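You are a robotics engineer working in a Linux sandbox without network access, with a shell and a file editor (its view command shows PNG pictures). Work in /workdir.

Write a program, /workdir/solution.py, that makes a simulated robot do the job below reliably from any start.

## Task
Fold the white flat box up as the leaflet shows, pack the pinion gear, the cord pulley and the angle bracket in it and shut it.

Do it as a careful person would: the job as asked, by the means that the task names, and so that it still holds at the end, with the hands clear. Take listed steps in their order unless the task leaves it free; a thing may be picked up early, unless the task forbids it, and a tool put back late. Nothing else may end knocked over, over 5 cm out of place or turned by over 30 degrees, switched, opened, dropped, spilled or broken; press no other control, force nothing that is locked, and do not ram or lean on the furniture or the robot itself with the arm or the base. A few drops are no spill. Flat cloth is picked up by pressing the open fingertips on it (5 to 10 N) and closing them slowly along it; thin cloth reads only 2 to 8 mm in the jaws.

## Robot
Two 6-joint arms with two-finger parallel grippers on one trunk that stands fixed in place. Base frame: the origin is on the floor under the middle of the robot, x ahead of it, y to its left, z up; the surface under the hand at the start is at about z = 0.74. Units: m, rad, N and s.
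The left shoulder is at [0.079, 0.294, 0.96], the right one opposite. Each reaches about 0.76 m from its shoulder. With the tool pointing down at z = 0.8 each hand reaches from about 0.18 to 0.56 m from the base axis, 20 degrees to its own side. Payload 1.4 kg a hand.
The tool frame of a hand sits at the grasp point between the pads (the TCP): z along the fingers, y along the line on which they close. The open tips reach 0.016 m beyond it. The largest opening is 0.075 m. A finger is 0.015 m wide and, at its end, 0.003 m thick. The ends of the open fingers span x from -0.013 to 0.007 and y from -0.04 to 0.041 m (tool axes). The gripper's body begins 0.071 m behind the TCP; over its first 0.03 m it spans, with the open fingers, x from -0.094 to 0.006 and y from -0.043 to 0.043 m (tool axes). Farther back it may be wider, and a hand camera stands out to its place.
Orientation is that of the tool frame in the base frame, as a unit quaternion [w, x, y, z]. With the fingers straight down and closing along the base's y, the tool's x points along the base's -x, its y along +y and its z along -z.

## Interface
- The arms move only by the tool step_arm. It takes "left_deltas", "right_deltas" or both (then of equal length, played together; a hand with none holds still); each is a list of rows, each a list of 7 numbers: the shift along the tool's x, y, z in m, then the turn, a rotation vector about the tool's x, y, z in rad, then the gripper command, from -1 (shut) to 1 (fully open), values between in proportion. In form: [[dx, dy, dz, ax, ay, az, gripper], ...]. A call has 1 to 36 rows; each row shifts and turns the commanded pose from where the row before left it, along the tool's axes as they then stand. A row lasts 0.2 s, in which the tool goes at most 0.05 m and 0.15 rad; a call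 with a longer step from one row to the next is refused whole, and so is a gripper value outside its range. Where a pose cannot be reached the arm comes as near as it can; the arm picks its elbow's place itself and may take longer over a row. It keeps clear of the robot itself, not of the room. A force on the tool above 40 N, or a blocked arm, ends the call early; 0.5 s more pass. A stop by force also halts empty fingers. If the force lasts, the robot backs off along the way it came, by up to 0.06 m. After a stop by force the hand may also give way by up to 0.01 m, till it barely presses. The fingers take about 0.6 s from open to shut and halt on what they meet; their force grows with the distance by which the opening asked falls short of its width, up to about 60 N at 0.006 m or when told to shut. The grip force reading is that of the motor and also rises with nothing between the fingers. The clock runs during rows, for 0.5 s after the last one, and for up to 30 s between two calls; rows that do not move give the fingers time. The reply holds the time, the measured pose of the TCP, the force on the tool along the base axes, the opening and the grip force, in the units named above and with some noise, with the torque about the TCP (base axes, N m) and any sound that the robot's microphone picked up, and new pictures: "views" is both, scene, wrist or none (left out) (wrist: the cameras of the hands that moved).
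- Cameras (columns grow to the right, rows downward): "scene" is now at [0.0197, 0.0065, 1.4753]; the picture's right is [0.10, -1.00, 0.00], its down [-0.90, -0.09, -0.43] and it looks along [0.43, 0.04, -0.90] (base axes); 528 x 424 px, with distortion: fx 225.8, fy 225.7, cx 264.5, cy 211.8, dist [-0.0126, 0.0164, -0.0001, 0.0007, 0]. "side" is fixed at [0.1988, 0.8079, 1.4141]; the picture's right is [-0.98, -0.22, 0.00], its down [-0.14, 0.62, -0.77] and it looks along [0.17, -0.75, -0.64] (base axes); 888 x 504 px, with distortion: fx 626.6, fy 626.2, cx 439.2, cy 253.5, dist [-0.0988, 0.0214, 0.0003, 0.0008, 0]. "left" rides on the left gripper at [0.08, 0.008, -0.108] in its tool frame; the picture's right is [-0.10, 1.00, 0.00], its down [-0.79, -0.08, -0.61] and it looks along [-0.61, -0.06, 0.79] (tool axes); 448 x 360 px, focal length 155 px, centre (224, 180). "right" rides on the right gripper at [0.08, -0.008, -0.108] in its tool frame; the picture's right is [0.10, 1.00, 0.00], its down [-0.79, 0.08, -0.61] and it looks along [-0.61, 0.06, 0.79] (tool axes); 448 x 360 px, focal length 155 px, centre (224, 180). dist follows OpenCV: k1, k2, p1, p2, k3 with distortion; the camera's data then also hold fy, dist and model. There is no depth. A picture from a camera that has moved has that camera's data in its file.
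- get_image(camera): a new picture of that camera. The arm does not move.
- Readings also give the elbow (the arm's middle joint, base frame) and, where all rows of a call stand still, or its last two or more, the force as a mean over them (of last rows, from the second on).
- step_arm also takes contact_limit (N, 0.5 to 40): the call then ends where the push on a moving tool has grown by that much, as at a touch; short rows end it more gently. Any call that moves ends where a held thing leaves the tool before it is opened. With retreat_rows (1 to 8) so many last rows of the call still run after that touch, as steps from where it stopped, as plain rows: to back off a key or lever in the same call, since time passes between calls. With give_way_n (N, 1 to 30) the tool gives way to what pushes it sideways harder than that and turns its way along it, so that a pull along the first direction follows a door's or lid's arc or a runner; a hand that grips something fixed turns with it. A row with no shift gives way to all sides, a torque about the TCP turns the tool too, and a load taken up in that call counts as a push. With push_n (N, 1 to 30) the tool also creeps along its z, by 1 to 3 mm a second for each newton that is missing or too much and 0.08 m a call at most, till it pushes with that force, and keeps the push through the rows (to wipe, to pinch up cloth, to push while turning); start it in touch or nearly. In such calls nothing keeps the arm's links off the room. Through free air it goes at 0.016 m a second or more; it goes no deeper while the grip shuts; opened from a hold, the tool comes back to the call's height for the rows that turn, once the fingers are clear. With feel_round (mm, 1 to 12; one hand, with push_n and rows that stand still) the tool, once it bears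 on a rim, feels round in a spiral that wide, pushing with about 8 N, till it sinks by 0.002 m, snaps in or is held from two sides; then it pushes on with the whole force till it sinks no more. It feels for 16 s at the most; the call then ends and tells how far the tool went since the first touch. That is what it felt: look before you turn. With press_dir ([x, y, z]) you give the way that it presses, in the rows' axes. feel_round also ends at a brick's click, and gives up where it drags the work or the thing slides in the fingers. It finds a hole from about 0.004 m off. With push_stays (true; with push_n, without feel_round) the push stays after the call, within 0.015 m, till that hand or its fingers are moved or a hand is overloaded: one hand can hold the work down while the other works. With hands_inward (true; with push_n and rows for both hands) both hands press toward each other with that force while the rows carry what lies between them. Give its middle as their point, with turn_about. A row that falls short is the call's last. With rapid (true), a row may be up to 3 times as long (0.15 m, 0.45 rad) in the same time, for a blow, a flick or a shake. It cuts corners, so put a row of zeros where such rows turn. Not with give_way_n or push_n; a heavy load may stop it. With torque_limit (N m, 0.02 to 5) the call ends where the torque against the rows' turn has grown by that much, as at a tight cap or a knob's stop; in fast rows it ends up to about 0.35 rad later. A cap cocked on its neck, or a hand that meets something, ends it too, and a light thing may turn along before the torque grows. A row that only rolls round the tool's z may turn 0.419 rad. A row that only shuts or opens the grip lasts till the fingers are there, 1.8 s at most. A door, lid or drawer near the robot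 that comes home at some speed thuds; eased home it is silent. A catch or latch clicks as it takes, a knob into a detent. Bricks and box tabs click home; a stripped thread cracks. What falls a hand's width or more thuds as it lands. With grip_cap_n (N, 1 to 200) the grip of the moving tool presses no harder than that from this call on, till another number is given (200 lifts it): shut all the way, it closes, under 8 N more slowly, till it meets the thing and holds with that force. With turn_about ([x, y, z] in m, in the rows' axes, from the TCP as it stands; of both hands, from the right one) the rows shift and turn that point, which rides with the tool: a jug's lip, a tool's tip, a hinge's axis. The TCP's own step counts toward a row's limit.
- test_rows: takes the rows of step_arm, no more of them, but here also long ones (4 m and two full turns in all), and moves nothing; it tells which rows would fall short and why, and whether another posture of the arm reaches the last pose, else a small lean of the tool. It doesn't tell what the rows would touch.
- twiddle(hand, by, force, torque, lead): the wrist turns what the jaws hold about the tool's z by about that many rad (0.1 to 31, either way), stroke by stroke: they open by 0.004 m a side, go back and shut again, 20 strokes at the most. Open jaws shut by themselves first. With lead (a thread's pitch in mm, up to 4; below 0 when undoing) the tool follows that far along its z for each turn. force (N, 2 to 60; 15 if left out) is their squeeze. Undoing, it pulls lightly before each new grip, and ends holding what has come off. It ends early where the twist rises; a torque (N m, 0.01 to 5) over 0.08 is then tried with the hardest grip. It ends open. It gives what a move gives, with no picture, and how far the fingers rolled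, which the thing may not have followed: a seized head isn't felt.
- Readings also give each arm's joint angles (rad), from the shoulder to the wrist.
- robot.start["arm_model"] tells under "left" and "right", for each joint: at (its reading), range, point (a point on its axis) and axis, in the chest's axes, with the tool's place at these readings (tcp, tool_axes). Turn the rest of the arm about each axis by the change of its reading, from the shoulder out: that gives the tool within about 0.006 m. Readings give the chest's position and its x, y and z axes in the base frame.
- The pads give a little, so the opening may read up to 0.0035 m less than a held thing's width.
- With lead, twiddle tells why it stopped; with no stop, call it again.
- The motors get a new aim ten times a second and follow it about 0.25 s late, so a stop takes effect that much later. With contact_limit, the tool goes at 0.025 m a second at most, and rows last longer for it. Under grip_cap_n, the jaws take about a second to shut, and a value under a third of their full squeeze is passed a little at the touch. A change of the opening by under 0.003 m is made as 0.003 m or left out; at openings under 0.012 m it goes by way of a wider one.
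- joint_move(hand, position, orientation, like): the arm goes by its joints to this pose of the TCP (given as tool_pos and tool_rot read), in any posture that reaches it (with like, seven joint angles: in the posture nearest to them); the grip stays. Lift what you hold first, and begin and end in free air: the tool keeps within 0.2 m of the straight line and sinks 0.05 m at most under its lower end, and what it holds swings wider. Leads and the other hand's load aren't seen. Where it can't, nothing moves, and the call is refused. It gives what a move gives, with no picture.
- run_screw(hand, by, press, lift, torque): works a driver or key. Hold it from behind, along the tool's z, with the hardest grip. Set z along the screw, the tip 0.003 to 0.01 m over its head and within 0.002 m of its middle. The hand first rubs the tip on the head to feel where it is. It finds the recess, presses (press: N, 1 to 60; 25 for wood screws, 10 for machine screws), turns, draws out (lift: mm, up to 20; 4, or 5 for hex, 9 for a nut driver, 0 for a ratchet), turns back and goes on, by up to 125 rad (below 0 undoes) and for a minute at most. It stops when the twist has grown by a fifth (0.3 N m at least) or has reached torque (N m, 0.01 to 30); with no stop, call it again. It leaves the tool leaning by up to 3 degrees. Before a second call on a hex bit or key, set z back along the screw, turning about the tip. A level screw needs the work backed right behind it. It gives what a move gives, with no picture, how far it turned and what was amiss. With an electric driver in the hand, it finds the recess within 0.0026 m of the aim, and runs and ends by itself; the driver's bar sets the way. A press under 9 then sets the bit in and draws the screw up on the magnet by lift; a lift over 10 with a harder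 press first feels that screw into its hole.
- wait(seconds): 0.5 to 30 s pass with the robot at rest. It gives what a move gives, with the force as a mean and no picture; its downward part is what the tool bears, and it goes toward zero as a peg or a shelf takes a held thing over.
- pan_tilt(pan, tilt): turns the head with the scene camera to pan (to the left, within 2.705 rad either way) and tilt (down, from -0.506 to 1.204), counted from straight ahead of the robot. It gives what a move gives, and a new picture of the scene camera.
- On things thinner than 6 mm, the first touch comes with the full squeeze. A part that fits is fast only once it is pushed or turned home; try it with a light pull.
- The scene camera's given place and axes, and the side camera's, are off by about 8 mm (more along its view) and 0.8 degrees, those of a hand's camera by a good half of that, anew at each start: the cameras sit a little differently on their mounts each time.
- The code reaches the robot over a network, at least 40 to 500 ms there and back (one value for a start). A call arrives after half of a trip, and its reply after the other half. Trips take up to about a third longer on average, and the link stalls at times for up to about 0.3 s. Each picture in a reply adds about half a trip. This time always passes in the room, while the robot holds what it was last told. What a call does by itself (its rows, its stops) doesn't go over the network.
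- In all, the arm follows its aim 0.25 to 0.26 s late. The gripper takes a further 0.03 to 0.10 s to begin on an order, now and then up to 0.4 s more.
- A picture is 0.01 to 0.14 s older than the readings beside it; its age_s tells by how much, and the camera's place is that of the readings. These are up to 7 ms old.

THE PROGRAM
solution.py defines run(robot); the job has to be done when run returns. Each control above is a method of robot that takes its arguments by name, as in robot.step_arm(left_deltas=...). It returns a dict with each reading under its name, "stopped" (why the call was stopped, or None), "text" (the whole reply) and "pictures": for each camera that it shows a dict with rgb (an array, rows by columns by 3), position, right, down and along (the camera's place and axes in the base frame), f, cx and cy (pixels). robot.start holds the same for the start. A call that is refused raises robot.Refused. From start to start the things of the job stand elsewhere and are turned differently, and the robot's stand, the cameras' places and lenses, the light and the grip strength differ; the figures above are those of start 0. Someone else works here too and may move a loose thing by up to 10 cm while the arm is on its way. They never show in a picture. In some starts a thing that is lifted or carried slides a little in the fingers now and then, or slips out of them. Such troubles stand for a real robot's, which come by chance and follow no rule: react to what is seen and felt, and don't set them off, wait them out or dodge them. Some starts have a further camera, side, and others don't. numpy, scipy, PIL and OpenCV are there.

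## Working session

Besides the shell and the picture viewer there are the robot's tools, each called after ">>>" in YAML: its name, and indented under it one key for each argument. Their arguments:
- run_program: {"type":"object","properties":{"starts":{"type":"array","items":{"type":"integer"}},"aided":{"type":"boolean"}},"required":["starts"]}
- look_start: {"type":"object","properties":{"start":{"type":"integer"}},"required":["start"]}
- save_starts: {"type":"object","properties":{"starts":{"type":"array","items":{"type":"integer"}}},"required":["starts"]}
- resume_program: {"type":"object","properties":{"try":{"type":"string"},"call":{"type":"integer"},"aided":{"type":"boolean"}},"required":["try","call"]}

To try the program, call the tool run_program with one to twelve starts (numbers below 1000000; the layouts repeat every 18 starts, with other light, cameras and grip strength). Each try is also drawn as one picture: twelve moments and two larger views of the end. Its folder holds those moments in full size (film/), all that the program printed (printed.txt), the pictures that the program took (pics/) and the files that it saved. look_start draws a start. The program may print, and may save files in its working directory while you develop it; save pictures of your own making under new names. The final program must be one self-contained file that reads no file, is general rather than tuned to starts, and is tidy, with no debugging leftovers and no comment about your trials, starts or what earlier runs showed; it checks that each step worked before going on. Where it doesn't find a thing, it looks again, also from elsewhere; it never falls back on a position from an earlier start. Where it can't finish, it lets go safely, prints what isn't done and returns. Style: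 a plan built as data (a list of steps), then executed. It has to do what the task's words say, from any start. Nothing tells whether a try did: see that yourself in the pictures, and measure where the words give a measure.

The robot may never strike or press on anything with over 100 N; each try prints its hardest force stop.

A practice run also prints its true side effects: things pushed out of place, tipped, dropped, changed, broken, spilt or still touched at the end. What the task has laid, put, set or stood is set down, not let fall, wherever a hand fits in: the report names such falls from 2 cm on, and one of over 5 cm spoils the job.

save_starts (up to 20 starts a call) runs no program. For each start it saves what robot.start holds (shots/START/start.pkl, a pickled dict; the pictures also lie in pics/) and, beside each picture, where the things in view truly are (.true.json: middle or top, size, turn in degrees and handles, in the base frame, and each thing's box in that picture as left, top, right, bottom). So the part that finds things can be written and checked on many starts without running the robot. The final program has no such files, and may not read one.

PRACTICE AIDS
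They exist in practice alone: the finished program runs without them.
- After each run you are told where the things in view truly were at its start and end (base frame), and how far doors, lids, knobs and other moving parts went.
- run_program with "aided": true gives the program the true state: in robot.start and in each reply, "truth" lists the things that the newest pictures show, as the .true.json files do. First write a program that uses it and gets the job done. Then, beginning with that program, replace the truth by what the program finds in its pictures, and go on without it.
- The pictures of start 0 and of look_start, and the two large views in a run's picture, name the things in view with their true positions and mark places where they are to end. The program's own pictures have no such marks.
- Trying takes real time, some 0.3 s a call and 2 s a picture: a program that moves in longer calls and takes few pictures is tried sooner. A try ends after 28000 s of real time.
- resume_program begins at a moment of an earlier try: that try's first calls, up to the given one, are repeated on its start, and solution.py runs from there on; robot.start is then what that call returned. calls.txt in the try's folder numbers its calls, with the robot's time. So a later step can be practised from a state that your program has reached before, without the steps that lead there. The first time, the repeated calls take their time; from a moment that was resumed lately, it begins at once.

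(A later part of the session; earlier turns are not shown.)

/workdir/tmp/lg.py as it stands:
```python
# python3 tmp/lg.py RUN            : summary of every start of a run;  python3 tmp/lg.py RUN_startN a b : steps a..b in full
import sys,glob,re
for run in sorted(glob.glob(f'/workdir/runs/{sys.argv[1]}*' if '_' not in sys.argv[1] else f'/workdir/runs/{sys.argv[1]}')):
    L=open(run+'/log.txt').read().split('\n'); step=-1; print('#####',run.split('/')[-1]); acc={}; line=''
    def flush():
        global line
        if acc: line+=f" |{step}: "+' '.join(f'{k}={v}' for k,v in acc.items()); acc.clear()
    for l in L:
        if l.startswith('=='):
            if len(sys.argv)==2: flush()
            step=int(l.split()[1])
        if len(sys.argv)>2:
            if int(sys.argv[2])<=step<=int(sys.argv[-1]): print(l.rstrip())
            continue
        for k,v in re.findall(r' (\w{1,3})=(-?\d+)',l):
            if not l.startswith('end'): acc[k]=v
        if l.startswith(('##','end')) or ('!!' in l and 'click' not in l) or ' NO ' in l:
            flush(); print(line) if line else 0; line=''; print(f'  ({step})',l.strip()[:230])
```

```bash
cd /workdir; cat src/h_tray.py src/j_plan.py src/z_dev.py
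```

```text
# ---------------------------------------------------------------- folding the sides and ears

def bite(job, hand):
    """Starts a side's crease: one fingertip presses the base while the other pad lifts the side's edge."""
    def aim(lean, grip, span, push, height=CARD):
        return job.at((u, -30, height), upright(0, lean), grip, -push * UP, finger(span / 2), SIGN[hand])

    side = f'{hand} side'
    flat = job.eye.angle(side) < 6
    u = 74 if flat else 55
    gap = 86.5 + 37.5 * cos(job.eye.angle(side)) - u
    wide, lean = min(75, gap + 11), math.degrees(CARD / gap) + 0.7 if flat else 0
    job.away(OTHER[hand])
    job.move({hand: job.over(hand, aim(lean, wide, wide, 0), 0.04)})
    job.look(hand)
    job.work({hand: [aim(lean, wide, wide, 0, 9), aim(lean, wide, wide, 20)]})
    job.eye.feel(hand, CARD * MM)
    job.eye.expect({side: 18}, 14)
    job.work({hand: aim(lean, 0, gap, 20)}, cap=18, rest=3)
    job.work({hand: aim(-33, 0, gap - 6, 20)}, turn=0.12 if flat else 0.055, rest=0)
    wide = min(75, gap + 8)
    job.work({hand: [aim(-33, wide, wide, 8), aim(-15, wide, wide, 0, 35)]}, cap=200, turn=0.12)
    job.look(hand, 0.006)


def stand_side(job, hand):
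    """Pushes a side well past upright with a fingertip and holds it there, so that it springs back upright."""
    def arc(angle, push, gap=0, down=0):
        out, across = np.array([cos(angle), 0, sin(angle)]), np.array([-sin(angle), 0, cos(angle)])
        slope = max(angle, 38)
        place = [86.5 + gap, 0, HALF_CARD] + 37.5 * out - 1.5 * across - 9 * np.array([cos(slope), 0, sin(slope)])
        return job.at(place, upright(0, 90 - min(slope, 64)), 28, push * across - down * UP, finger(-14), SIGN[hand])

    side, other = f'{hand} side', OTHER[hand]
    if job.stands(side, 82):
        return
    bring(job, FACING, 0.03, 8)
    for _ in range(5):
        if not job.stands(side, 14):
            bite(job, hand)
    job.check(side, 14)
    first = job.eye.angle(side)
    job.move({hand: job.over(hand, arc(first, 0, 18), 0.04) + [arc(first, 0, 18)]})
    held = hold(job, other, (18, 0), upright(10, 38), 20, SIGN[other])
    job.look(hand)
    job.eye.expect({side: 86, f'{hand} back ear': -10, f'{hand} front ear': -10}, 10)
    way = [arc(first, 0, 2), arc(first + 8, 2.5), arc(max(first + 15, 42), 4.6)]
    way += [arc(angle, 5.5) for angle in (60, 78, 95, 112, 130) if angle > first + 15]
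    way += [arc(141, 6), arc(143, 6, down=8)]
    job.work({hand: way, other: braced(held, way, 0.45)}, speed=0.012)
    job.wait(12)
    way = [arc(135, 4), arc(115, 1), arc(90, 0), arc(76, 0)]
    job.work({hand: way + [way[-1].moved(0.04 * UP)], other: braced(held, way, 0.45)})
    job.look(hand)
    job.away()
    job.check(side, 78)


def fold_ear(job, hand, end):
    """Pinches an ear, rolls it well past square and lets it go at a right angle to its side."""
    def aim(angle, grip=0, side=80, u=104.5):
        angles = {'right side': side, f'right {end} ear': angle}
        return job.on(f'right {end} ear', angles, (u, toward * 86.5, 0), axes, grip, side=SIGN[hand])

    def astride(lead, height=0.0):
        """The open jaws round the ear, already turned ahead by lead where the wrist needs that."""
        angle, side = job.eye.angle(ear), job.eye.angle(f'{hand} side')
        return aim(angle, 30 + 0.3 * lead, side).moved(height * UP, axes=aim(angle + lead, 0, min(side, 79)).axes)

    ear, toward = f'{hand} {end} ear', 1 if end == 'back' else -1
    axes = pointing((-cos(12), toward * sin(12), 0), (0, toward, 0))
    lead = next((lead for lead in range(0, 60, 2) if job.arms[hand].solve(astride(lead, 0.046))[1] > 0.08), 60)
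    job.move({hand: [job.rise(hand), astride(lead, 0.046).but(free=True)]})
    job.look(hand)
    first = job.eye.angle(ear) + lead
    job.move({hand: astride(lead)})
    job.work({hand: [astride(lead).but(grip=0.012), aim(first, 0, min(job.eye.angle(f'{hand} side'), 79)), None]}, rest=2)
    job.check_grip(hand, ear)
    job.eye.expect({ear: 86}, 10)
    job.eye.expect({f'{hand} side': 87}, 5)
    way = job.arms[hand].reachable([aim(angle) for angle in (*np.linspace(first, 120, 5)[1:], *range(122, 152, 2))])
    job.work({hand: way[:4] + way[-1:]}, turn=0.135, rest=2)
    job.wait(10)
    job.work({hand: [aim(120), aim(103, 0, 86), aim(90, 0, 91), aim(90, 22, 91), None, aim(90, 22, 91, 150)]}, turn=0.13)
    job.look(hand, 0.005)
    job.check(ear, 77)


def fold_ears(job, hand):
    other = OTHER[hand]
    bring(job, FACING, 0.008, 3)
    hold(job, other, (55, 140), upright(10, 35), 10, SIGN[other])
    for end in ('back', 'front'):
        if not job.stands(f'{hand} {end} ear', 80):
            fold_ear(job, hand, end)
    job.away()


# ---------------------------------------------------------------- rolling the front
#
# The box lies sideways, its front to the robot's right. The right hand works on the front,
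# its fingers closing along v: the near one is outside the box, the far one toward the lid.

def outward(angle):
    """The way that a front panel points when it is folded up by an angle."""
    return np.array([0, -cos(angle), sin(angle)])


def inward(angle):
    """The way that such a panel is pushed to fold it farther."""
    return np.array([0, sin(angle), cos(angle)])


def near_finger(job, place, lean, grip, force=(0, 0, 0)):
    return job.at(place, upright(-90, lean), grip, force, finger(-grip / 2))


def sweep(job, held, aim, stages, share):
    """Pushes a panel round its crease, learning stage by stage how stiff that is; returns the stiffness."""
    stiffness = 1
    for stage in stages:
        way = [aim(angle, stiffness * push) for angle, push in stage]
        job.work({'right': way, 'left': braced(held, way, share)}, speed=0.012)
        lag = (way[-1].place - job.arms['right'].true_place()) @ unit(way[-1].force)
        stiffness *= 1 + np.clip(150 * lag / stage[-1][1], -0.18, 0.18)
    return stiffness


def get_under_front(job):
    """Tips the box up by its left side and lowers the front's edge onto the right hand's near finger."""
    def low(v, height=4):
        return near_finger(job, (-48, v, height), 52, 42)

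    def side(tilt, *more):
        return job.tipped(side_pinch(job, 'left', -25, *more), 244, -tilt)

    job.move({'right': job.over('right', low(-156), 0.05) + [low(-156, 12)]})
    take_side(job, 'left', -25)
    job.work({'left': side(3.6), 'right': low(-156)})
    job.work({'right': low(-125)}, speed=0.015)
    job.work({'left': [side(1.8), side(1.8, 25), None, side(1.8, 25, 160)]})


def crease_front(job):
    """Breaks the crease at the top of the front wall, then the one at its foot."""
    def arc(angle, push):
        place = [-48, -100, HALF_CARD] + 40 * outward(angle) - 1.5 * inward(angle) - 11 * outward(max(angle, 38))
        return near_finger(job, place, 90 - np.clip(angle, 38, 55), 18 if angle < 40 else 12, push * inward(angle))

    def pinch(wall, top, grip=0, push=0, v=-121):
        return job.on('inner wall', {'front wall': wall, 'wall top': top}, (-48, v, 0),
                      pointing((0, 1, 0), (1, 0, 0)), grip, push * inward(wall))

    if job.stands('front wall', 16) and job.stands('wall top', 45):
        return
    bring(job, SIDEWAYS, 0.025, 6)
    get_under_front(job)
    held = hold(job, 'left', (3, -78), upright(-90, -42), 23, rough=True)
    job.eye.expect({'wall top': 12, 'inner wall': 7}, 6)
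    job.look('left')
    job.eye.expect({'front wall': 22, 'wall top': 56}, 10)
    job.eye.expect({'inner wall': 2}, 3)
    job.work({'right': near_finger(job, (-48, -125, 4), 52, 22)})
    sweep(job, held, arc, [[(20, 3), (42, 5.4)], [(60, 6.6), (75, 6.8)], [(90, 6.8), (102, 6.8)]], 0.15)
    job.wait(6)
    job.work({'right': [arc(85, 3.5), arc(64, 0.5), pinch(0, 66, 14), pinch(0, 66), None], 'left': held}, speed=0.015, rest=2)
    job.check_grip('right', 'inner wall')
    job.work({'left': [held.eased(), held.eased(box_frame(job.eye.pose)[1] @ [0, 0.04, 0.05])]})
    pin_base(job)
    way = job.arms['right'].reachable([pinch(wall, 66 - wall / 8, 0, min(3, wall / 8)) for wall in range(8, 53, 4)])
    job.work({'right': way[:-1:4] + way[-1:]}, turn=0.1, rest=5)
    job.check_grip('right', 'inner wall')
    job.work({'right': [pinch(27, 62), pinch(27, 62, 28), None, pinch(27, 62, 28, v=-160)]}, turn=0.12)
    job.look('right')


def pin_base(job):
    def aim(height, push):
        return job.at((-8, 32, CARD + height), upright(-90, -35), 0, -push * UP)

    if not job.arms['left'].aim.force.any():
        job.work({'left': job.over('left', aim(0, 0)) + [aim(8, 0), aim(0, 20)]})
        job.eye.feel('left', CARD * MM)
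    return job.arms['left'].aim


def roll_front(job):
    """Stands the front wall up with the near finger, then folds the inner wall down with the far one."""
    def arc(angle, push, back=0):
        gap = 1.5 + 8 * math.tan(math.radians(max(0, 40 - angle)))
        place = [-5, -62.5, HALF_CARD] + min(32, 39 - angle / 8) * outward(angle) - gap * inward(angle) + back * outward(40)
        return near_finger(job, place, 50, 64, push * inward(angle))

    def astride(height, lean, grip, push, down):
        return near_finger(job, (-5, -63.5, height), lean, grip, (0, push, -down))

    if not job.arms['left'].aim.force.any():
        bring(job, SIDEWAYS, 0.03, 8)
    held, first = pin_base(job), np.clip(job.eye.angle('front wall'), 19, 50)
    job.move({'right': [job.rise('right', 0.1), arc(first - 10, 0, 50).but(free=True)]})
    job.look('right')
    job.clicks = 0
    job.eye.expect({'front wall': 89, 'wall top': 82, 'inner wall': 96}, 7)
    job.eye.expect({f'{half} {panel}': 89 for half in HANDS for panel in ('side', 'front ear')}, 3)
    stages = [[(first - 10, 0), (first + 5, 1.5), (max(45, first + 7), 4.2), (58, 5.5)], [(74, 6.3), (85, 6.5)]]
    stiffness = sweep(job, held, arc, stages, 0.4)
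    job.work({'right': [astride(27, 55, 50, 6.2 * stiffness, 0), astride(27, 55, 37, 5.5 * stiffness, 0)]}, speed=0.012)
    for stage in ((28, 38, 34, 1.5, 7), (28, 25, 31, -1.5, 12), (26, 8, 29, -1, 11),
                  (22, 0, 26, 0, 9), (20, 0, 17, 0, 6), (20, 0, 6, 0, 5)):
        job.work({'right': astride(*stage), 'left': held}, speed=0.012, rest=2)
    frame = box_frame(job.eye.pose)[1]
    job.work({'left': [held.eased(), held.eased(frame @ [0, 0.03, 0.05]), held.eased(frame @ [0, 0.09, 0.05])]})
    pry(job)
    job.look('right', 0.008)
    job.check('front wall', 80)


def pry(job):
    """Rocks the jaws over the front wall's top, so that the far fingertip brings the tabs to their slots."""
    def aim(lean, grip):
        return job.at((u, v, 40.4), upright(-90, -lean), grip, -12 * UP, finger(-grip / 2) - [0, 0, (40.4 - z) * MM])

    u, v, z = job.in_box(job.arms['right'].true_place())
    for lean in (8, 16, 24):
        grip = (7.5 + (40.4 - z) * sin(lean)) / cos(lean)
        job.work({'right': aim(lean, grip)}, rest=2)
    loose = aim(5, 26).eased(box_frame(job.eye.pose)[1] @ [0, -0.004, 0])
    job.work({'right': [aim(24, grip + 12), None, loose, loose.moved(0.05 * UP)]})


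def seat_tabs(job):
    """Presses on top of the rolled front until both tabs have clicked into their slots."""
    def aim(u, height, push=0):
        return job.at((u, -59, height), upright(0), 0, -push * UP)

    for u in (0, 47, -47):
        job.work({'right': job.over('right', aim(u, 41), 0.08)})
        job.look('right')
        job.work({'right': [aim(u, 47), aim(u, 41, 22), None, aim(u, 41), aim(u, 90)]})
        if job.clicks >= 2:
            break
    job.eye.expect({'front wall': 89, 'wall top': 88, 'inner wall': 91}, 1 if job.clicks >= 2 else 8)
    job.look('right')
    job.check('front wall', 84)
    job.away()


# ---------------------------------------------------------------- the plan

Step = namedtuple('Step', 'text skill arguments hinges', defaults=((), ()))
FRONT = ('front wall', 'wall top', 'inner wall')
PLAN = [
    Step('find the flat box', find_box),
    Step("learn the arms' errors", calibrate, (SIGHTS[:3],)),
    Step('set the pinion gear aside', park, ('pinion gear',)),
    Step('set the cord pulley aside', park, ('cord pulley',)),
    Step('set the angle bracket aside', park, ('angle bracket',)),
    Step('bring the box before the robot', bring, (FACING, 0.02, 6)),
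    Step("refine the arms' errors", calibrate, (SIGHTS[2:],)),
    Step('stand the right side up', stand_side, ('right',), ('right side',)),
    Step('stand the left side up', stand_side, ('left',), ('left side',)),
    Step('turn the right ears in', fold_ears, ('right',), ('right back ear', 'right front ear')),
    Step('turn the left ears in', fold_ears, ('left',), ('left back ear', 'left front ear')),
    Step('crease the front', crease_front, (), FRONT),
    Step('roll the front over the ears', roll_front, (), FRONT),
    Step('press the tabs into their slots', seat_tabs, (), FRONT),
    Step('pack the pinion gear', pack, ('pinion gear',)),
    Step('pack the cord pulley', pack, ('cord pulley',)),
    Step('pack the angle bracket', pack, ('angle bracket',)),
    Step('raise the back', raise_back, (), ('back wall',)),
    Step("fold the lid's right wing in", fold_wing, ('right', 25, (0.36, -0.09, 25)), ('right lid wing',)),
    Step("fold the lid's left wing in", fold_wing, ('left', 20, (0.47, -0.09, 10)), ('left lid wing',)),
    Step("fold the lid's flap in", fold_flap, ((0.39, -0.1, -30),), ('lid flap',)),
    Step('shut the lid', shut_lid, ((0.37, -0.02, 0),), ('back wall', 'lid')),
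]
TRIES = 4


def let_go(job):
    """Sets down what is carried, opens the jaws and takes the hands home."""
    grasp = job.picked
    if grasp and job.arms[grasp.hand].width > 0.012:
        job.work({grasp.hand: grasp.aim(job.arms[grasp.hand].aim.place[2] - grasp.aim().place[2])})
        set_down(job, grasp)
    job.picked = job.clasped = None
    ways = {}
    for hand, arm in job.arms.items():
        loose = arm.aim.eased().but(grip=min(OPEN, arm.width + 0.016))
        back = [loose.moved(-depth * loose.axes[:, 2]) for depth in (0.02, 0.045) if loose.place[2] < 0.92]
        ways[hand] = [arm.aim.eased(), loose, loose] + arm.reachable(back)
    job.work(ways, cap=200)
    job.away()


def recover(job, step):
    """Lets go and looks afresh at the box, above all at the hinges that the step works."""
    let_go(job)
    job.parts = {}
    if step.skill is not find_box:
        job.eye.expect({hinge: job.eye.angle(hinge) for hinge in step.hinges}, 40)
        find_box_again(job, 0.01)


def attempt(job, step):
    for tried in range(TRIES):
        try:
            if tried:
                recover(job, step)
            step.skill(job, *step.arguments)
            return True
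        except (Trouble, job.robot.Refused) as trouble:
            print(f'Could not {step.text}: {trouble}')
    return False


def execute(job, steps):
    for i, step in enumerate(steps):
        if not attempt(job, step):
            print('Not done: ' + '; '.join(left.text for left in steps[i:]) + '.')
            try:
                let_go(job)
            except (Trouble, job.robot.Refused) as trouble:
                print(f'Could not take the hands clear: {trouble}')
            return
    print('The box is folded, packed and shut.')


def run(robot):
    execute(Job(robot), PLAN)


# ================================================================ development add-on
import sys, pickle, glob, os, time, traceback
np.set_printoptions(precision=1, suppress=True, linewidth=250)
class D: n = 0; T = {}; shown = {}; clock = 0; job = None; f = None
def log(*a):
    D.f = D.f or open('log.txt', 'w'); D.f.write(' '.join(map(str, a)) + '\n'); D.f.flush()
def short(n): return ''.join(w[0] for w in n.split())
def ints(v): return '[' + ' '.join(str(int(round(x))) for x in v) + ']'
_call = Rig.call
def call(s, control, **k):
    r = _call(s, control, **k); D.n += 1; D.clock = r.get('clock', D.clock)
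    for t in r.get('truth') or []:
        if 'centre' in t: D.T[t['name'].replace('white flat box ', '')] = dict(t, at=D.n)
    extra = [l for l in r['text'].split('\n') if l and not l.startswith(('clock', 'left_', 'right_', 'chest', 'head', 'left joints', 'right joints', 'truth', 'stops so'))]
    if extra and control != 'get_image': log('   !!', D.n, [e[:150] for e in extra])
    return r
Rig.call = call
def force(a):
    J = a.chain.jacobian(a.joints, a.aim.spot)[:3]; w = 1 / (STIFFNESS * a.friction[:, 0])
    return np.linalg.lstsq(J.T * w[:, None], w * STIFFNESS * (a.sent - a.joints - a.friction[:, 1]), rcond=None)[0]
def truths():
    out = []
    for n, t in D.T.items():
        v = (f"{short(n)}={t['now']:.0f}" if n in HINGES else f"box{ints(np.array(t['centre'][:2]) * 1e3)}{t['yaw']:.0f}" + (f" t{t['tilt']}" if t['tilt'] else '') if n == 'white flat box'
             else f"{n.split()[1]}{ints(np.array(t['centre']) * 1e3)}" if n in PARTS else None)
        key = np.array([t['now']] if n in HINGES else [*np.array(t['centre']) * 1e3, t.get('yaw', 0) * (n not in PARTS)])
        if v and abs(key - D.shown.get(n, 0)).max() >= 1.5: out.append(v); D.shown[n] = key
    return ' '.join(out)
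def caller():
    f = sys._getframe(2)
    while f.f_code.co_name in ('work', 'move', 'look', 'glance', 'both'): f = f.f_back
    return f.f_code.co_name
_move = Rig.move
def move(s, ways, *a, **k):
    _move(s, ways, *a, **k); who = caller()
    if who in SPY and k.get('touch') and D.T: s.call('get_image', camera=SPY[who] or next(iter(ways)))
    B = box_frame(s.eye.pose)[1]
    if who not in ('away', 'calibrate'):
        log(f'{D.n:3d} {who}', *[f"{h[0]}{ints(s.in_box(a.true_place()))}" + (f"F{ints(force(a) @ B)}" if k.get('touch') else '') + f"w{a.width * 1e3:.1f}"
                                 for h, a in s.arms.items() if h in ways], truths())
Rig.move = move
def frozen(job):
    return dict(state=job.eye.state.copy(), doubt=job.eye.doubt.copy(), parts={n: tuple(p) for n, p in job.parts.items()}, clasped=job.clasped, clicks=job.clicks,
                picked=job.picked and dict(job.picked.__dict__), n=D.n, T=dict(D.T), clock=D.clock,
                arms={h: copy.deepcopy({**a.__dict__, 'chain': a.chain.__dict__, 'aim': a.aim.__dict__}) for h, a in job.arms.items()})
def thawed(robot, d):
    job = Job.__new__(Job); job.robot = robot; job.arms = {}; job.clicks = d['clicks']; job.clasped = d['clasped']
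    job.parts = {n: Sighting(*p) for n, p in d['parts'].items()}; job.picked = d['picked'] and Grasp(**d['picked'])
    for h, x in d['arms'].items():
        a = job.arms[h] = Arm.__new__(Arm); a.__dict__ = dict(x); a.chain = Chain.__new__(Chain); a.chain.__dict__ = x['chain']; a.aim = Aim(**x['aim'])
    job.eye = Tracker.__new__(Tracker); job.eye.rig = job; job.eye.state, job.eye.doubt = d['state'], d['doubt']; D.n, D.T, D.clock = d['n'], d['T'], d['clock']
    return job
_follow = Tracker.follow
def follow(s, name, view, picture, rough=False, needed=0.55):
    who = caller(); before = frozen(s.rig); unsure = [h for h in HINGES if s.spread(h) > 9]; p0 = s.pose; t0 = time.process_time()
    ok = _follow(s, name, view, picture, rough, needed)
    if who == 'locate' and not ok: return ok
    pickle.dump(dict(before, cam=name, rough=rough, picture={k: v for k, v in picture.items() if k != 'rgb'}), open(f'{D.n:03d}.look', 'wb'))
    b = D.T.get('white flat box'); miss = ints((s.pose - [*b['centre'][:2], b['yaw']]) * [1e3, 1e3, 1]) if b else ints(s.pose * [1e3, 1e3, 1])
    hs = [f"{short(h)}~{s.angle(h):.0f}/{s.spread(h):.0f}" + (f"({D.T[h]['now']:.0f})" if h in D.T else '') for h in HINGES
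          if h in unsure or (h in D.T and D.T[h]['at'] == D.n and abs(D.T[h]['now'] - s.angle(h)) > 5)]
    log(f'{D.n:3d}   see {name[0]} {"ok" if ok else "NO"} {s.agreement[0]:.0f}/{s.agreement[1]:.0f} d{ints((s.pose - p0) * [1e3, 1e3, 1])} e{miss}', *hs, truths())
    return ok
Tracker.follow = follow
_feel = Tracker.feel
def feel(s, hand, height):
    log('      dz', hand[0], round((TABLE + height - s.rig.arms[hand].true_place()[2]) * 1e3, 1)); return _feel(s, hand, height)
Tracker.feel = feel
_find = find_part
def find_part(name, view):
    seen = _find(name, view); t = D.T.get(name)
    if seen or sys._getframe(1).f_code.co_name != 'survey':
        log('      part', name.split()[1], seen and f"{ints([seen.x * 1e3, seen.y * 1e3, seen.yaw])} m{seen.match:.2f}", t and ints([t['centre'][0] * 1e3, t['centre'][1] * 1e3, t['yaw']]))
    return seen
_attempt = attempt
def attempt(job, step):
    i = [s.text for s in PLAN].index(step.text); pickle.dump(dict(frozen(job), step=i), open(f'm{i:02d}.state', 'wb')); log(f'== {i} {step.text} (call {D.n}, {D.clock:.0f} s)')
    return _attempt(job, step)
_print = print
def print(*a): _print(f'[{D.n}]', *a); log('##', *a)
def run(robot):
    first = 0
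    if robot.start['clock'] > 1:
        def far(d): return abs(d['clock'] - robot.start['clock']) * .01 + sum(norm(d['arms'][h]['joints'] - np.array(robot.start[f'{h}_joint angles'])[JOINTS]) for h in HANDS)
        d, fn = min(((pickle.load(open(fn, 'rb')), fn) for fn in glob.glob('/workdir/runs/*/m[0-9][0-9].state')), key=lambda x: (round(far(x[0]), 4), x[1], -x[0]['step']))
        job, first = thawed(robot, d), d['step']; log('resumed', fn, round(far(d), 3))
    else:
        job = Job(robot)
    execute(job, PLAN[first:STOP])
    if STOP: pickle.dump(dict(frozen(job), step=STOP), open(f'm{STOP:02d}.state', 'wb')); log(f'== {STOP} (call {D.n})')
    if D.T: job.call('get_image', camera='scene')
    D.shown = {}; log('end', f'{D.clock:.0f} s', truths())
SPY = {}; STOP = None
```

```bash
cd /workdir; cat src/i_lid.py
```

```text
# ---------------------------------------------------------------- folding the lid
#
# The right hand clasps the rolled front and turns the box so that the left one can work.
# The lid's swing is the sum of the back wall's and the lid's own angle: 180 is shut.

def lid_angles(swing, bend, **flaps):
    back = min(swing - bend * min(1, swing / 50), 88)
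    return {'back wall': back, 'lid': swing - back, **{name.replace('_', ' '): angle for name, angle in flaps.items()}}


def lid_swing(job):
    return job.eye.angle('back wall') + job.eye.angle('lid')


def rim(job, grip=0, down=3, height=19):
    return job.at((0, -59.3, height), upright(-90), grip, -down * UP, pose=job.clasped)


def clasp(job, goal):
    """Takes the box by its rolled front, if the right hand does not have it yet, and slides it to a pose."""
    if job.clasped is None:
        job.move({'right': job.over('right', rim(job, 30), 0.08)})
        job.look('right')
        job.clasped = job.eye.pose
        job.move({'right': rim(job, 30, 0)})
        job.work({'right': [rim(job, 16, 0), rim(job, 0, 0), rim(job)]}, rest=2)
    job.check_grip('right', 'rolled front', 6.5, 11)
    job.clasped = goal
    job.eye.expect_at(goal, 0.006)
    job.work({'right': rim(job, down=2), 'left': home('left')}, turn=0.1, rest=2)
    job.look('scene', 0)


def raise_back(job):
    """Tips the box to get a fingertip under the lid, and swings lid and back wall up past upright."""
    def under(swing, push=0, below=0, v=222):
        turn, shift = fold('lid', lid_angles(swing, 9))
        axes = upright(-90, np.interp(swing, [30, 90], [-57, -40]))
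        return job.at(turn @ [0, v, -HALF_CARD - below] + shift, axes, 0, push * turn[:, 2], finger(-2.5))

    if job.stands('back wall', 35):
        return
    clasp(job, SIDEWAYS)
    job.eye.expect({'back wall': 44}, 14)
    job.eye.expect({'lid': 4}, 3)
    job.work({'right': job.tipped(rim(job, down=2), -64, 10),
              'left': job.over('left', under(0, 0, -12, 268), 0.06) + [under(0, 0, -12, 268)]}, turn=0.06)
    job.work({'left': under(0, 0, -12, 224)})
    job.work({'right': job.tipped(rim(job, down=6), -64, -1), 'left': under(18, 1)})
    job.work({'left': [under(swing, 1.3) for swing in (35, 50, 65, 80, 95, 108)]}, rest=3)
    job.wait(4)
    job.work({'left': [under(85, 0.5), under(62), under(45), under(45, v=290), home('left')], 'right': rim(job)})
    job.eye.expect({f'{half} back ear': 88 for half in HANDS}, 3)
    job.look('scene')
    job.check('back wall', 33)


def take_flap(job, aim, flap, first, wide, back):
    """Brings the left hand's jaws round a flap of the lid and pinches it."""
    job.move({'left': aim(first, wide, back).but(free=True)})
    job.look('left')
    job.move({'left': aim(first, wide)})
    job.work({'left': [aim(first, 13), aim(first), None]}, rest=2)
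    job.check_grip('left', flap)


def fold_wing(job, half, slant, pose):
    """Rolls a wing nearly flat against the lid and holds it, so that it springs back square."""
    def aim(angle, grip=0, back=0):
        angles = {'back wall': job.eye.angle('back wall'), 'lid': job.eye.angle('lid'), wing: angle}
        return job.on(wing, angles, [k * 102, 184, 0] - back * axes[:, 2], axes, grip)

    wing, k = f'{half} lid wing', SIGN[half]
    axes = pointing((-k * sin(slant), -cos(slant), 0), (k * cos(slant), -sin(slant), 0))
    if job.stands(wing, 85):
        return
    clasp(job, pose)
    first = max(15, job.eye.angle(wing))
    take_flap(job, aim, wing, first, 36, 50)
    job.eye.expect({wing: 91}, 12)
    way = job.arms['left'].reachable([aim(angle) for angle in (*np.linspace(first, 135, 5)[1:], *range(140, 157, 2))])
    job.work({'left': way[:4] + way[-1:]}, turn=0.135, rest=2)
    job.wait(10)
    job.work({'left': [aim(125), aim(96), aim(96, 24), None, aim(96, 24, 55)]}, turn=0.135)
    job.look('left')
    job.check(wing, 80)


def fold_flap(job, pose):
    """Creases the lid's front flap only part of the way: its spring is what keeps the lid shut."""
    def aim(angle, grip=0, back=0, sink=0):
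        angles = {'back wall': job.eye.angle('back wall') - sink, 'lid': job.eye.angle('lid'), 'lid flap': angle}
        return job.on('lid flap', angles, (-0.4 * back, 229 + 0.9 * back, 0), axes, grip)

    axes = pointing((sin(60), -cos(60), 0), (cos(60), sin(60), 0))
    if job.stands('lid flap', 46):
        return
    clasp(job, pose)
    first = max(5, job.eye.angle('lid flap'))
    take_flap(job, aim, 'lid flap', first, 44, 35)
    job.eye.expect({'lid flap': 54}, 12)
    job.work({'left': [aim(max(first, 35)), aim(70, sink=3), aim(107, sink=8)]}, turn=0.135, rest=3)
    job.work({'left': [aim(80, sink=3), aim(58), aim(58, 30), None, aim(58, 30, 35)]}, turn=0.135)
    job.look('left')
    job.check('lid flap', 42)


# ---------------------------------------------------------------- shutting the lid

class Closing:
    """The two hands' aims while the lid is shut.

    The left hand's open jaws sit astride the box's rear corner: one fingertip on the lid, the
    other backing the rear wall. The right hand holds the front, then guides the flap in.
    """

    def __init__(self, job):
        self.job, self.pose, self.bend = job, job.eye.pose, job.eye.angle('lid')

    def outside(self, panel, v, swing):
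        turn, shift = fold(panel, lid_angles(swing, self.bend))
        return turn @ [0, v, -HALF_CARD] + shift

    def corner(self, swing, ahead=0, down=0, back=0, low=0):
        """The left hand at a swing of the lid; low is the share of its push that acts at the lower finger."""
        v, upper = 100 + np.interp(swing, [122, 159], [30, 55]), max(swing, 104)
        span = self.outside('lid', v, upper) - self.outside('back wall', 88, upper)
        slope = max(math.degrees(math.atan2(-span[1], span[2])), np.interp(swing, [60, 104], [25, 0]))
        axes = upright(-90, slope - 90)
        return self.job.at(self.outside('lid', v, swing) - back * axes[:, 2], axes, norm(span), (0, -ahead, -down),
                           finger(-norm(span) / 2), pose=self.pose, lever=-low * span[2] * MM * UP)

    def hook(self, lean, push):
        """The right hand's jaws loosely over the front, leaning out of the lid's way."""
        grip = np.interp(lean, [0, 30], [14, 20])
        return self.job.at((0, -64, np.interp(lean, [15, 58], [20, 28])), upright(-90, lean), grip, (0, push, 0),
                           finger(-grip / 2), pose=self.job.clasped)

    def horn(self, v, height, push=0, down=0):
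        """The right hand as a shoehorn: the flap slides down the back of its far finger."""
        return self.job.at((0, v, height), upright(-90, 14), 6, (0, push, -down), finger(5.5))

    def lid_height(self):
        return self.job.in_box(self.job.arms['left'].true_place())[2]


def lower_lid(job, hands):
    """Swings the lid down until its wings are inside the sides and its flap is just over the front."""
    first = lid_swing(job)
    job.move({'left': [hands.corner(first, back=130).moved(0.02 * UP, free=True), hands.corner(first, back=60)]})
    job.look('left')
    hands.pose = job.eye.pose
    job.move({'left': hands.corner(first, back=10)})
    job.eye.expect({'back wall': 90}, 3)
    job.eye.expect({'lid': 69, 'lid flap': job.eye.angle('lid flap')}, 6)
    stages = [(max(swing, first + 5), ahead, down)
              for swing, ahead, down in ((0, 1, 0), (78, 2.8, 0.5), (90, 4, 1.4), (98, 6.5, 3), (106, 8, 4.5))]
    job.work({'left': [hands.corner(*stage) for stage in stages],
              'right': [rim(job).but(force=hands.hook(0, 0.8 * stage[1]).force - 2 * UP) for stage in stages]}, rest=2)
    job.work({'right': [hands.hook(0, 7), hands.hook(15, 7.5), hands.hook(35, 7.5), hands.hook(58, 7.5)]}, turn=0.1)
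    for stages in ([(122, 8, 5.5)], [(140, 5.5, 5.3), (152, 3.5, 4.9), (157, 1.8, 4.5), (157, 1, 4.3)]):
        job.work({'left': [hands.corner(*stage) for stage in stages],
                  'right': [hands.hook(58, stage[1] - 0.6) for stage in stages]}, rest=2)
    hook = hands.hook(58, 0)
    job.clasped = None
    job.work({'right': [hook.moved(0.002 * UP - 0.035 * hook.axes[:, 2]), hands.horn(-95, 56), hands.horn(-80, 56)]}, turn=0.13)


def tuck_flap(job, hands):
    """Bends the flap back behind the front and presses the lid down; returns whether the flap went in."""
    def both(*stages):
        job.work({'left': [hands.corner(swing, ahead, down, low=0.6 * min(1, horn[2] / 4)) for swing, ahead, down, horn in stages],
                  'right': [hands.horn(*stage[3]) for stage in stages]}, speed=0.012, rest=2)

    job.look('right', 0.005)
    high = hands.lid_height()
    both((159, 1.2, 4.4, (-72, 56, 0.3)), (159, 1.8, 4.6, (-66, 51, 2, 0.3)), (159, 2.8, 4.8, (-59, 47, 3.5, 0.3)),
         (160, 4.3, 5.5, (-49, 44.5, 5.3)))
    for stage in ((164, 4.3, 9, (-51, 43.5, 5.3)), (167, 4.5, 13, (-52, 43, 5.3)), (168, 5, 18, (-52, 43, 5)),
                  (169, 4.5, 23, (-53, 43, 4))):
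        if hands.lid_height() > high - 6:
            both(stage)
    job.work({'left': hands.corner(171, 1.5, 9), 'right': [hands.horn(-60, 46), hands.horn(-85, 56)]})
    return hands.lid_height() < high - 13


def shut_lid(job, pose):
    clasp(job, pose)
    hands = Closing(job)
    lower_lid(job, hands)
    for _ in range(3):
        if tuck_flap(job, hands):
            break
        job.work({'left': [hands.corner(150, 1, 2), hands.corner(157, 1, 4.3)], 'right': hands.horn(-80, 56)}, rest=3)
    else:
        raise Trouble('the flap does not go in')
    job.work({'left': hands.corner(181, 1.5, 20)}, rest=3)
    job.wait(5)
    shut, frame = hands.corner(180), box_frame(hands.pose)[1]
    job.work({'left': [shut, shut.moved(frame @ [0, 0.008, 0.01]), shut.moved(frame @ [0, 0.02, 0.05])]})
    job.wait(3)
    job.eye.expect({'back wall': 87, 'lid flap': 85}, 3)
    job.eye.expect({'lid': 92}, 10)
    job.look('right', 0.005)
    job.away()
    if lid_swing(job) < 173:
        raise Trouble('the lid does not stay shut')
```

```bash
cd /workdir; python3 tmp/lg.py 067_start10 11 15; grep -h '!!' runs/067_start*/log.txt | cut -c1-420 | head -30
```

```text
##### 067_start10
== 11 crease the front (call 174, 376 s)
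175 take_side r[87 13 67]w31.8
176   see r ok 87/93 d[1 1 1] e[-1 9 2]
177 take_side r[87 14 22]w31.8
178 take_side r[88 13 19]F[0 1 -2]w2.1 box[352 -5]-91 rs=91
179 carry r[21 105 19]F[-1 0 -2]w2.1 box[372 -40]-2
180 carry r[87 16 66]F[0 0 0]w24.8 rs=88
181   see r ok 71/77 d[0 0 0] e[-2 10 2]
182 get_under_front r[-49 -156 10]w40.9
183 take_side l[-86 27 67]w31.1
184   see l ok 73/77 d[-1 -3 0] e[-3 7 2]
185 take_side l[-85 26 20]w31.1
186 take_side l[-88 25 18]F[0 -1 -2]w2.1 box[370 -41]-2 ls=91
187 get_under_front l[-85 28 34]F[0 0 3]w2.1 r[-49 -156 2]F[0 0 0]w40.9 box[372 -41]-2 t4 ls=88 bw=1
188 get_under_front r[-45 -125 4]F[0 2 -1]w40.9
189 get_under_front l[-80 24 84]F[-1 2 4]w25.2 box[374 -42]-2 t4 ls=84
190 hold l[8 -81 78]F[0 1 2]w0.0
191   see l ok 52/70 d[1 6 0] e[-4 14 2]
192 hold l[0 -76 2]F[1 0 -23]w0.0 box[373 -37]-2 iw=8 wt=10
      dz l 0.6
193   see l ok 48/49 d[0 0 -1] e[-3 9 2]
194 crease_front r[-47 -128 1]F[1 2 0]w22.0
195 sweep l[0 -76 3]F[1 -1 -23]w0.0 r[-48 -120 19]F[-1 4 3]w12.9 iw=14 wt=26 fw=3
196 sweep l[0 -77 3]F[1 -1 -23]w0.0 r[-48 -104 29]F[0 4 4]w12.9 iw=11 wt=73 fw=0
197 sweep l[0 -76 3]F[1 -1 -23]w0.0 r[-47 -92 32]F[0 5 -1]w11.5 iw=8 wt=99
199 crease_front l[0 -76 3]F[0 0 -23]w0.0 r[-47 -108 20]F[0 1 -1]w2.1 iw=4 wt=62
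200 crease_front l[9 -39 53]F[0 2 2]w0.0
201 pin_base l[-11 36 3]F[0 -1 -20]w0.0
      dz l 0.3
202 crease_front r[-48 -80 49]F[0 3 4]w2.1 iw=1 fw=48
203 crease_front r[-47 -96 79]F[0 0 1]w28.0 wt=57 fw=22
204   see r ok 69/74 d[2 -1 0] e[-1 8 1] fw~26/2(22) wt~50/4(57)
== 12 roll the front over the ears (call 204, 440 s)
205 roll_front r[-3 -133 37]w64.4
206   see r ok 87/89 d[0 1 0] e[0 9 1]
207 sweep l[-13 33 4]F[1 -2 -20]w0.0 r[-9 -78 29]F[0 4 2]w64.8 fw=60
208 sweep l[-13 33 4]F[0 -3 -20]w0.0 r[-9 -61 33]F[1 5 2]w64.8 lfe=94 fw=91
209 roll_front r[-8 -61 27]F[0 3 1]w37.4
210 roll_front l[-14 34 4]F[0 0 -21]w0.0 r[-7 -65 20]F[0 1 -2]w34.3 lfe=92 iw=6 wt=86 fw=86 ls=88
211 roll_front l[-14 34 4]F[0 0 -21]w0.0 r[-6 -68 19]F[-1 -1 -9]w31.8 lfe=90 iw=14 wt=99 ls=90 rs=90
212 roll_front l[-14 34 4]F[0 0 -21]w0.0 r[-5 -64 18]F[-1 0 -8]w29.0 iw=33
   !! 213 ['stopped in row 3 (right hand): the held thing left the tool; the commanded pose is now the measured one']
214 roll_front l[-14 34 3]F[0 -2 -23]w0.0 r[-5 -65 14]F[0 0 -5]w24.1 iw=52 fw=88
215 roll_front l[-14 34 3]F[0 -2 -23]w0.0 r[-4 -63 13]F[0 0 -3]w18.9 iw=70 wt=89 ls=89 rs=89
216 roll_front l[-14 34 3]F[0 -2 -23]w0.0 r[-4 -63 14]F[0 -1 -3]w8.8 iw=110 wt=70 fw=90
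217 roll_front l[-9 129 47]F[0 1 6]w0.0
218 pry r[-2 -59 30]F[-1 1 -8]w11.5 box[375 -34]-2 iw=108 wt=72
219 pry r[-2 -59 33]F[-2 2 -9]w15.7 iw=106 wt=74
220 pry r[-2 -60 36]F[-1 1 -11]w19.9
221 pry r[-6 -67 89]F[1 0 4]w25.2 box[374 -32]-3 iw=102 wt=77
222   see r ok 103/107 d[1 5 0] e[0 9 2] wt~82/7(77) iw~96/7(102)
== 13 press the tabs into their slots (call 222, 475 s)
223 seat_tabs r[0 -57 80]F[0 0 0]w0.0
224   see r ok 108/109 d[-1 1 0] e[-1 10 2] wt~82/7(77) iw~96/7(102)
   !! 225 ['heard: click, click']
225 seat_tabs r[-1 -58 90]F[0 0 4]w0.0 iw=90 wt=89
226   see r ok 109/110 d[0 -1 0] e[-1 9 2]
== 14 pack the pinion gear (call 227, 487 s)
228 pick l[-63 392 58]w61.2
      part gear [313 364 0] m0.97 [324 352 96]
230 pick l[-66 393 3]w61.2
232 carry_over l[-58 12 39]F[0 0 -4]w39.9 box[384 -70]9 gear[318 -18 787] lbe=129
233   see l NO 7/141 d[0 0 0] e[-11 47 -10] lbe~88/2(129)
234   see s NO 3/31 d[0 0 0] e[-11 47 -10] lbe~88/3(129)
## Could not pack the pinion gear: the box is not as it should be
235 let_go l[-62 388 51]F[0 0 -1]w39.9 gear[328 355 801] lbe=86
236 set_down l[-63 389 1]F[0 0 -9]w39.5 gear[326 356 751]
237 set_down l[-59 388 69]F[0 0 0]w51.8
238 let_go l[-58 386 114]F[0 0 -1]w67.5 r[-71 -270 191]F[0 1 1]w16.1
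240   see s ok 76/77 d[13 -38 12] e[2 10 2]
      part gear [317 363 0] m0.86 [326 356 98]
      part pulley [324 -360 0] m0.76 [314 -367 50]
      part bracket [480 -332 40] m0.83 [470 -345 -133]
      part gear [317 368 0] m0.94 [326 356 98]
      part bracket [473 -320 -154] m0.74 [470 -345 -133]
      part pulley [323 -360 0] m0.94 [314 -367 50]
244 pick l[19 433 52]w62.3
      part gear [317 367 0] m0.98 [326 356 98]
246 pick l[12 435 2]w62.3
248 carry_over l[-60 14 32]F[1 0 1]w39.2 box[385 -109]20 gear[329 -65 777] lbe=114
249   see l NO 8/149 d[0 0 0] e[1 49 -9] lbe~85/4(114)
250   see s NO 7/31 d[0 0 0] e[1 49 -9] lbe~85/4(114)
## Could not pack the pinion gear: the box is not as it should be
## Not done: pack the pinion gear; pack the cord pulley; pack the angle bracket; raise the back; fold the lid's right wing in; fold the lid's left wing in; fold the lid's flap in; shut the lid.
251 let_go l[16 433 53]F[0 0 -3]w39.2 gear[333 356 800] lbe=86
252 set_down l[13 435 3]F[0 0 -9]w39.2 gear[330 357 751]
253 set_down l[20 434 68]F[0 0 -1]w51.1
254 let_go l[17 432 113]F[0 0 1]w67.2 r[-130 -211 191]F[0 0 1]w31.8
end 534 s box[385 -109]21 gear[330 357 751] pulley[314 -367 750] bracket[470 -345 751] lfe=89 iw=90 wt=89 fw=89 ls=89 lbe=86 rfe=89 rs=89 rbe=85

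   !! 213 ['stopped in row 3 (right hand): the held thing left the tool; the commanded pose is now the measured one']
   !! 225 ['heard: click, click']
   !! 178 ['stopped in row 4 (right hand): the held thing left the tool; the commanded pose is now the measured one']
   !! 179 ['stopped in row 15 (left hand): the arm was blocked; the commanded pose is now the measured one']
   !! 234 ['left hand out of reach, approached as far as the arm can: row 12 (row 12: the arm would meet the other arm; short by 0.004 m and 0.0 rad)']
```

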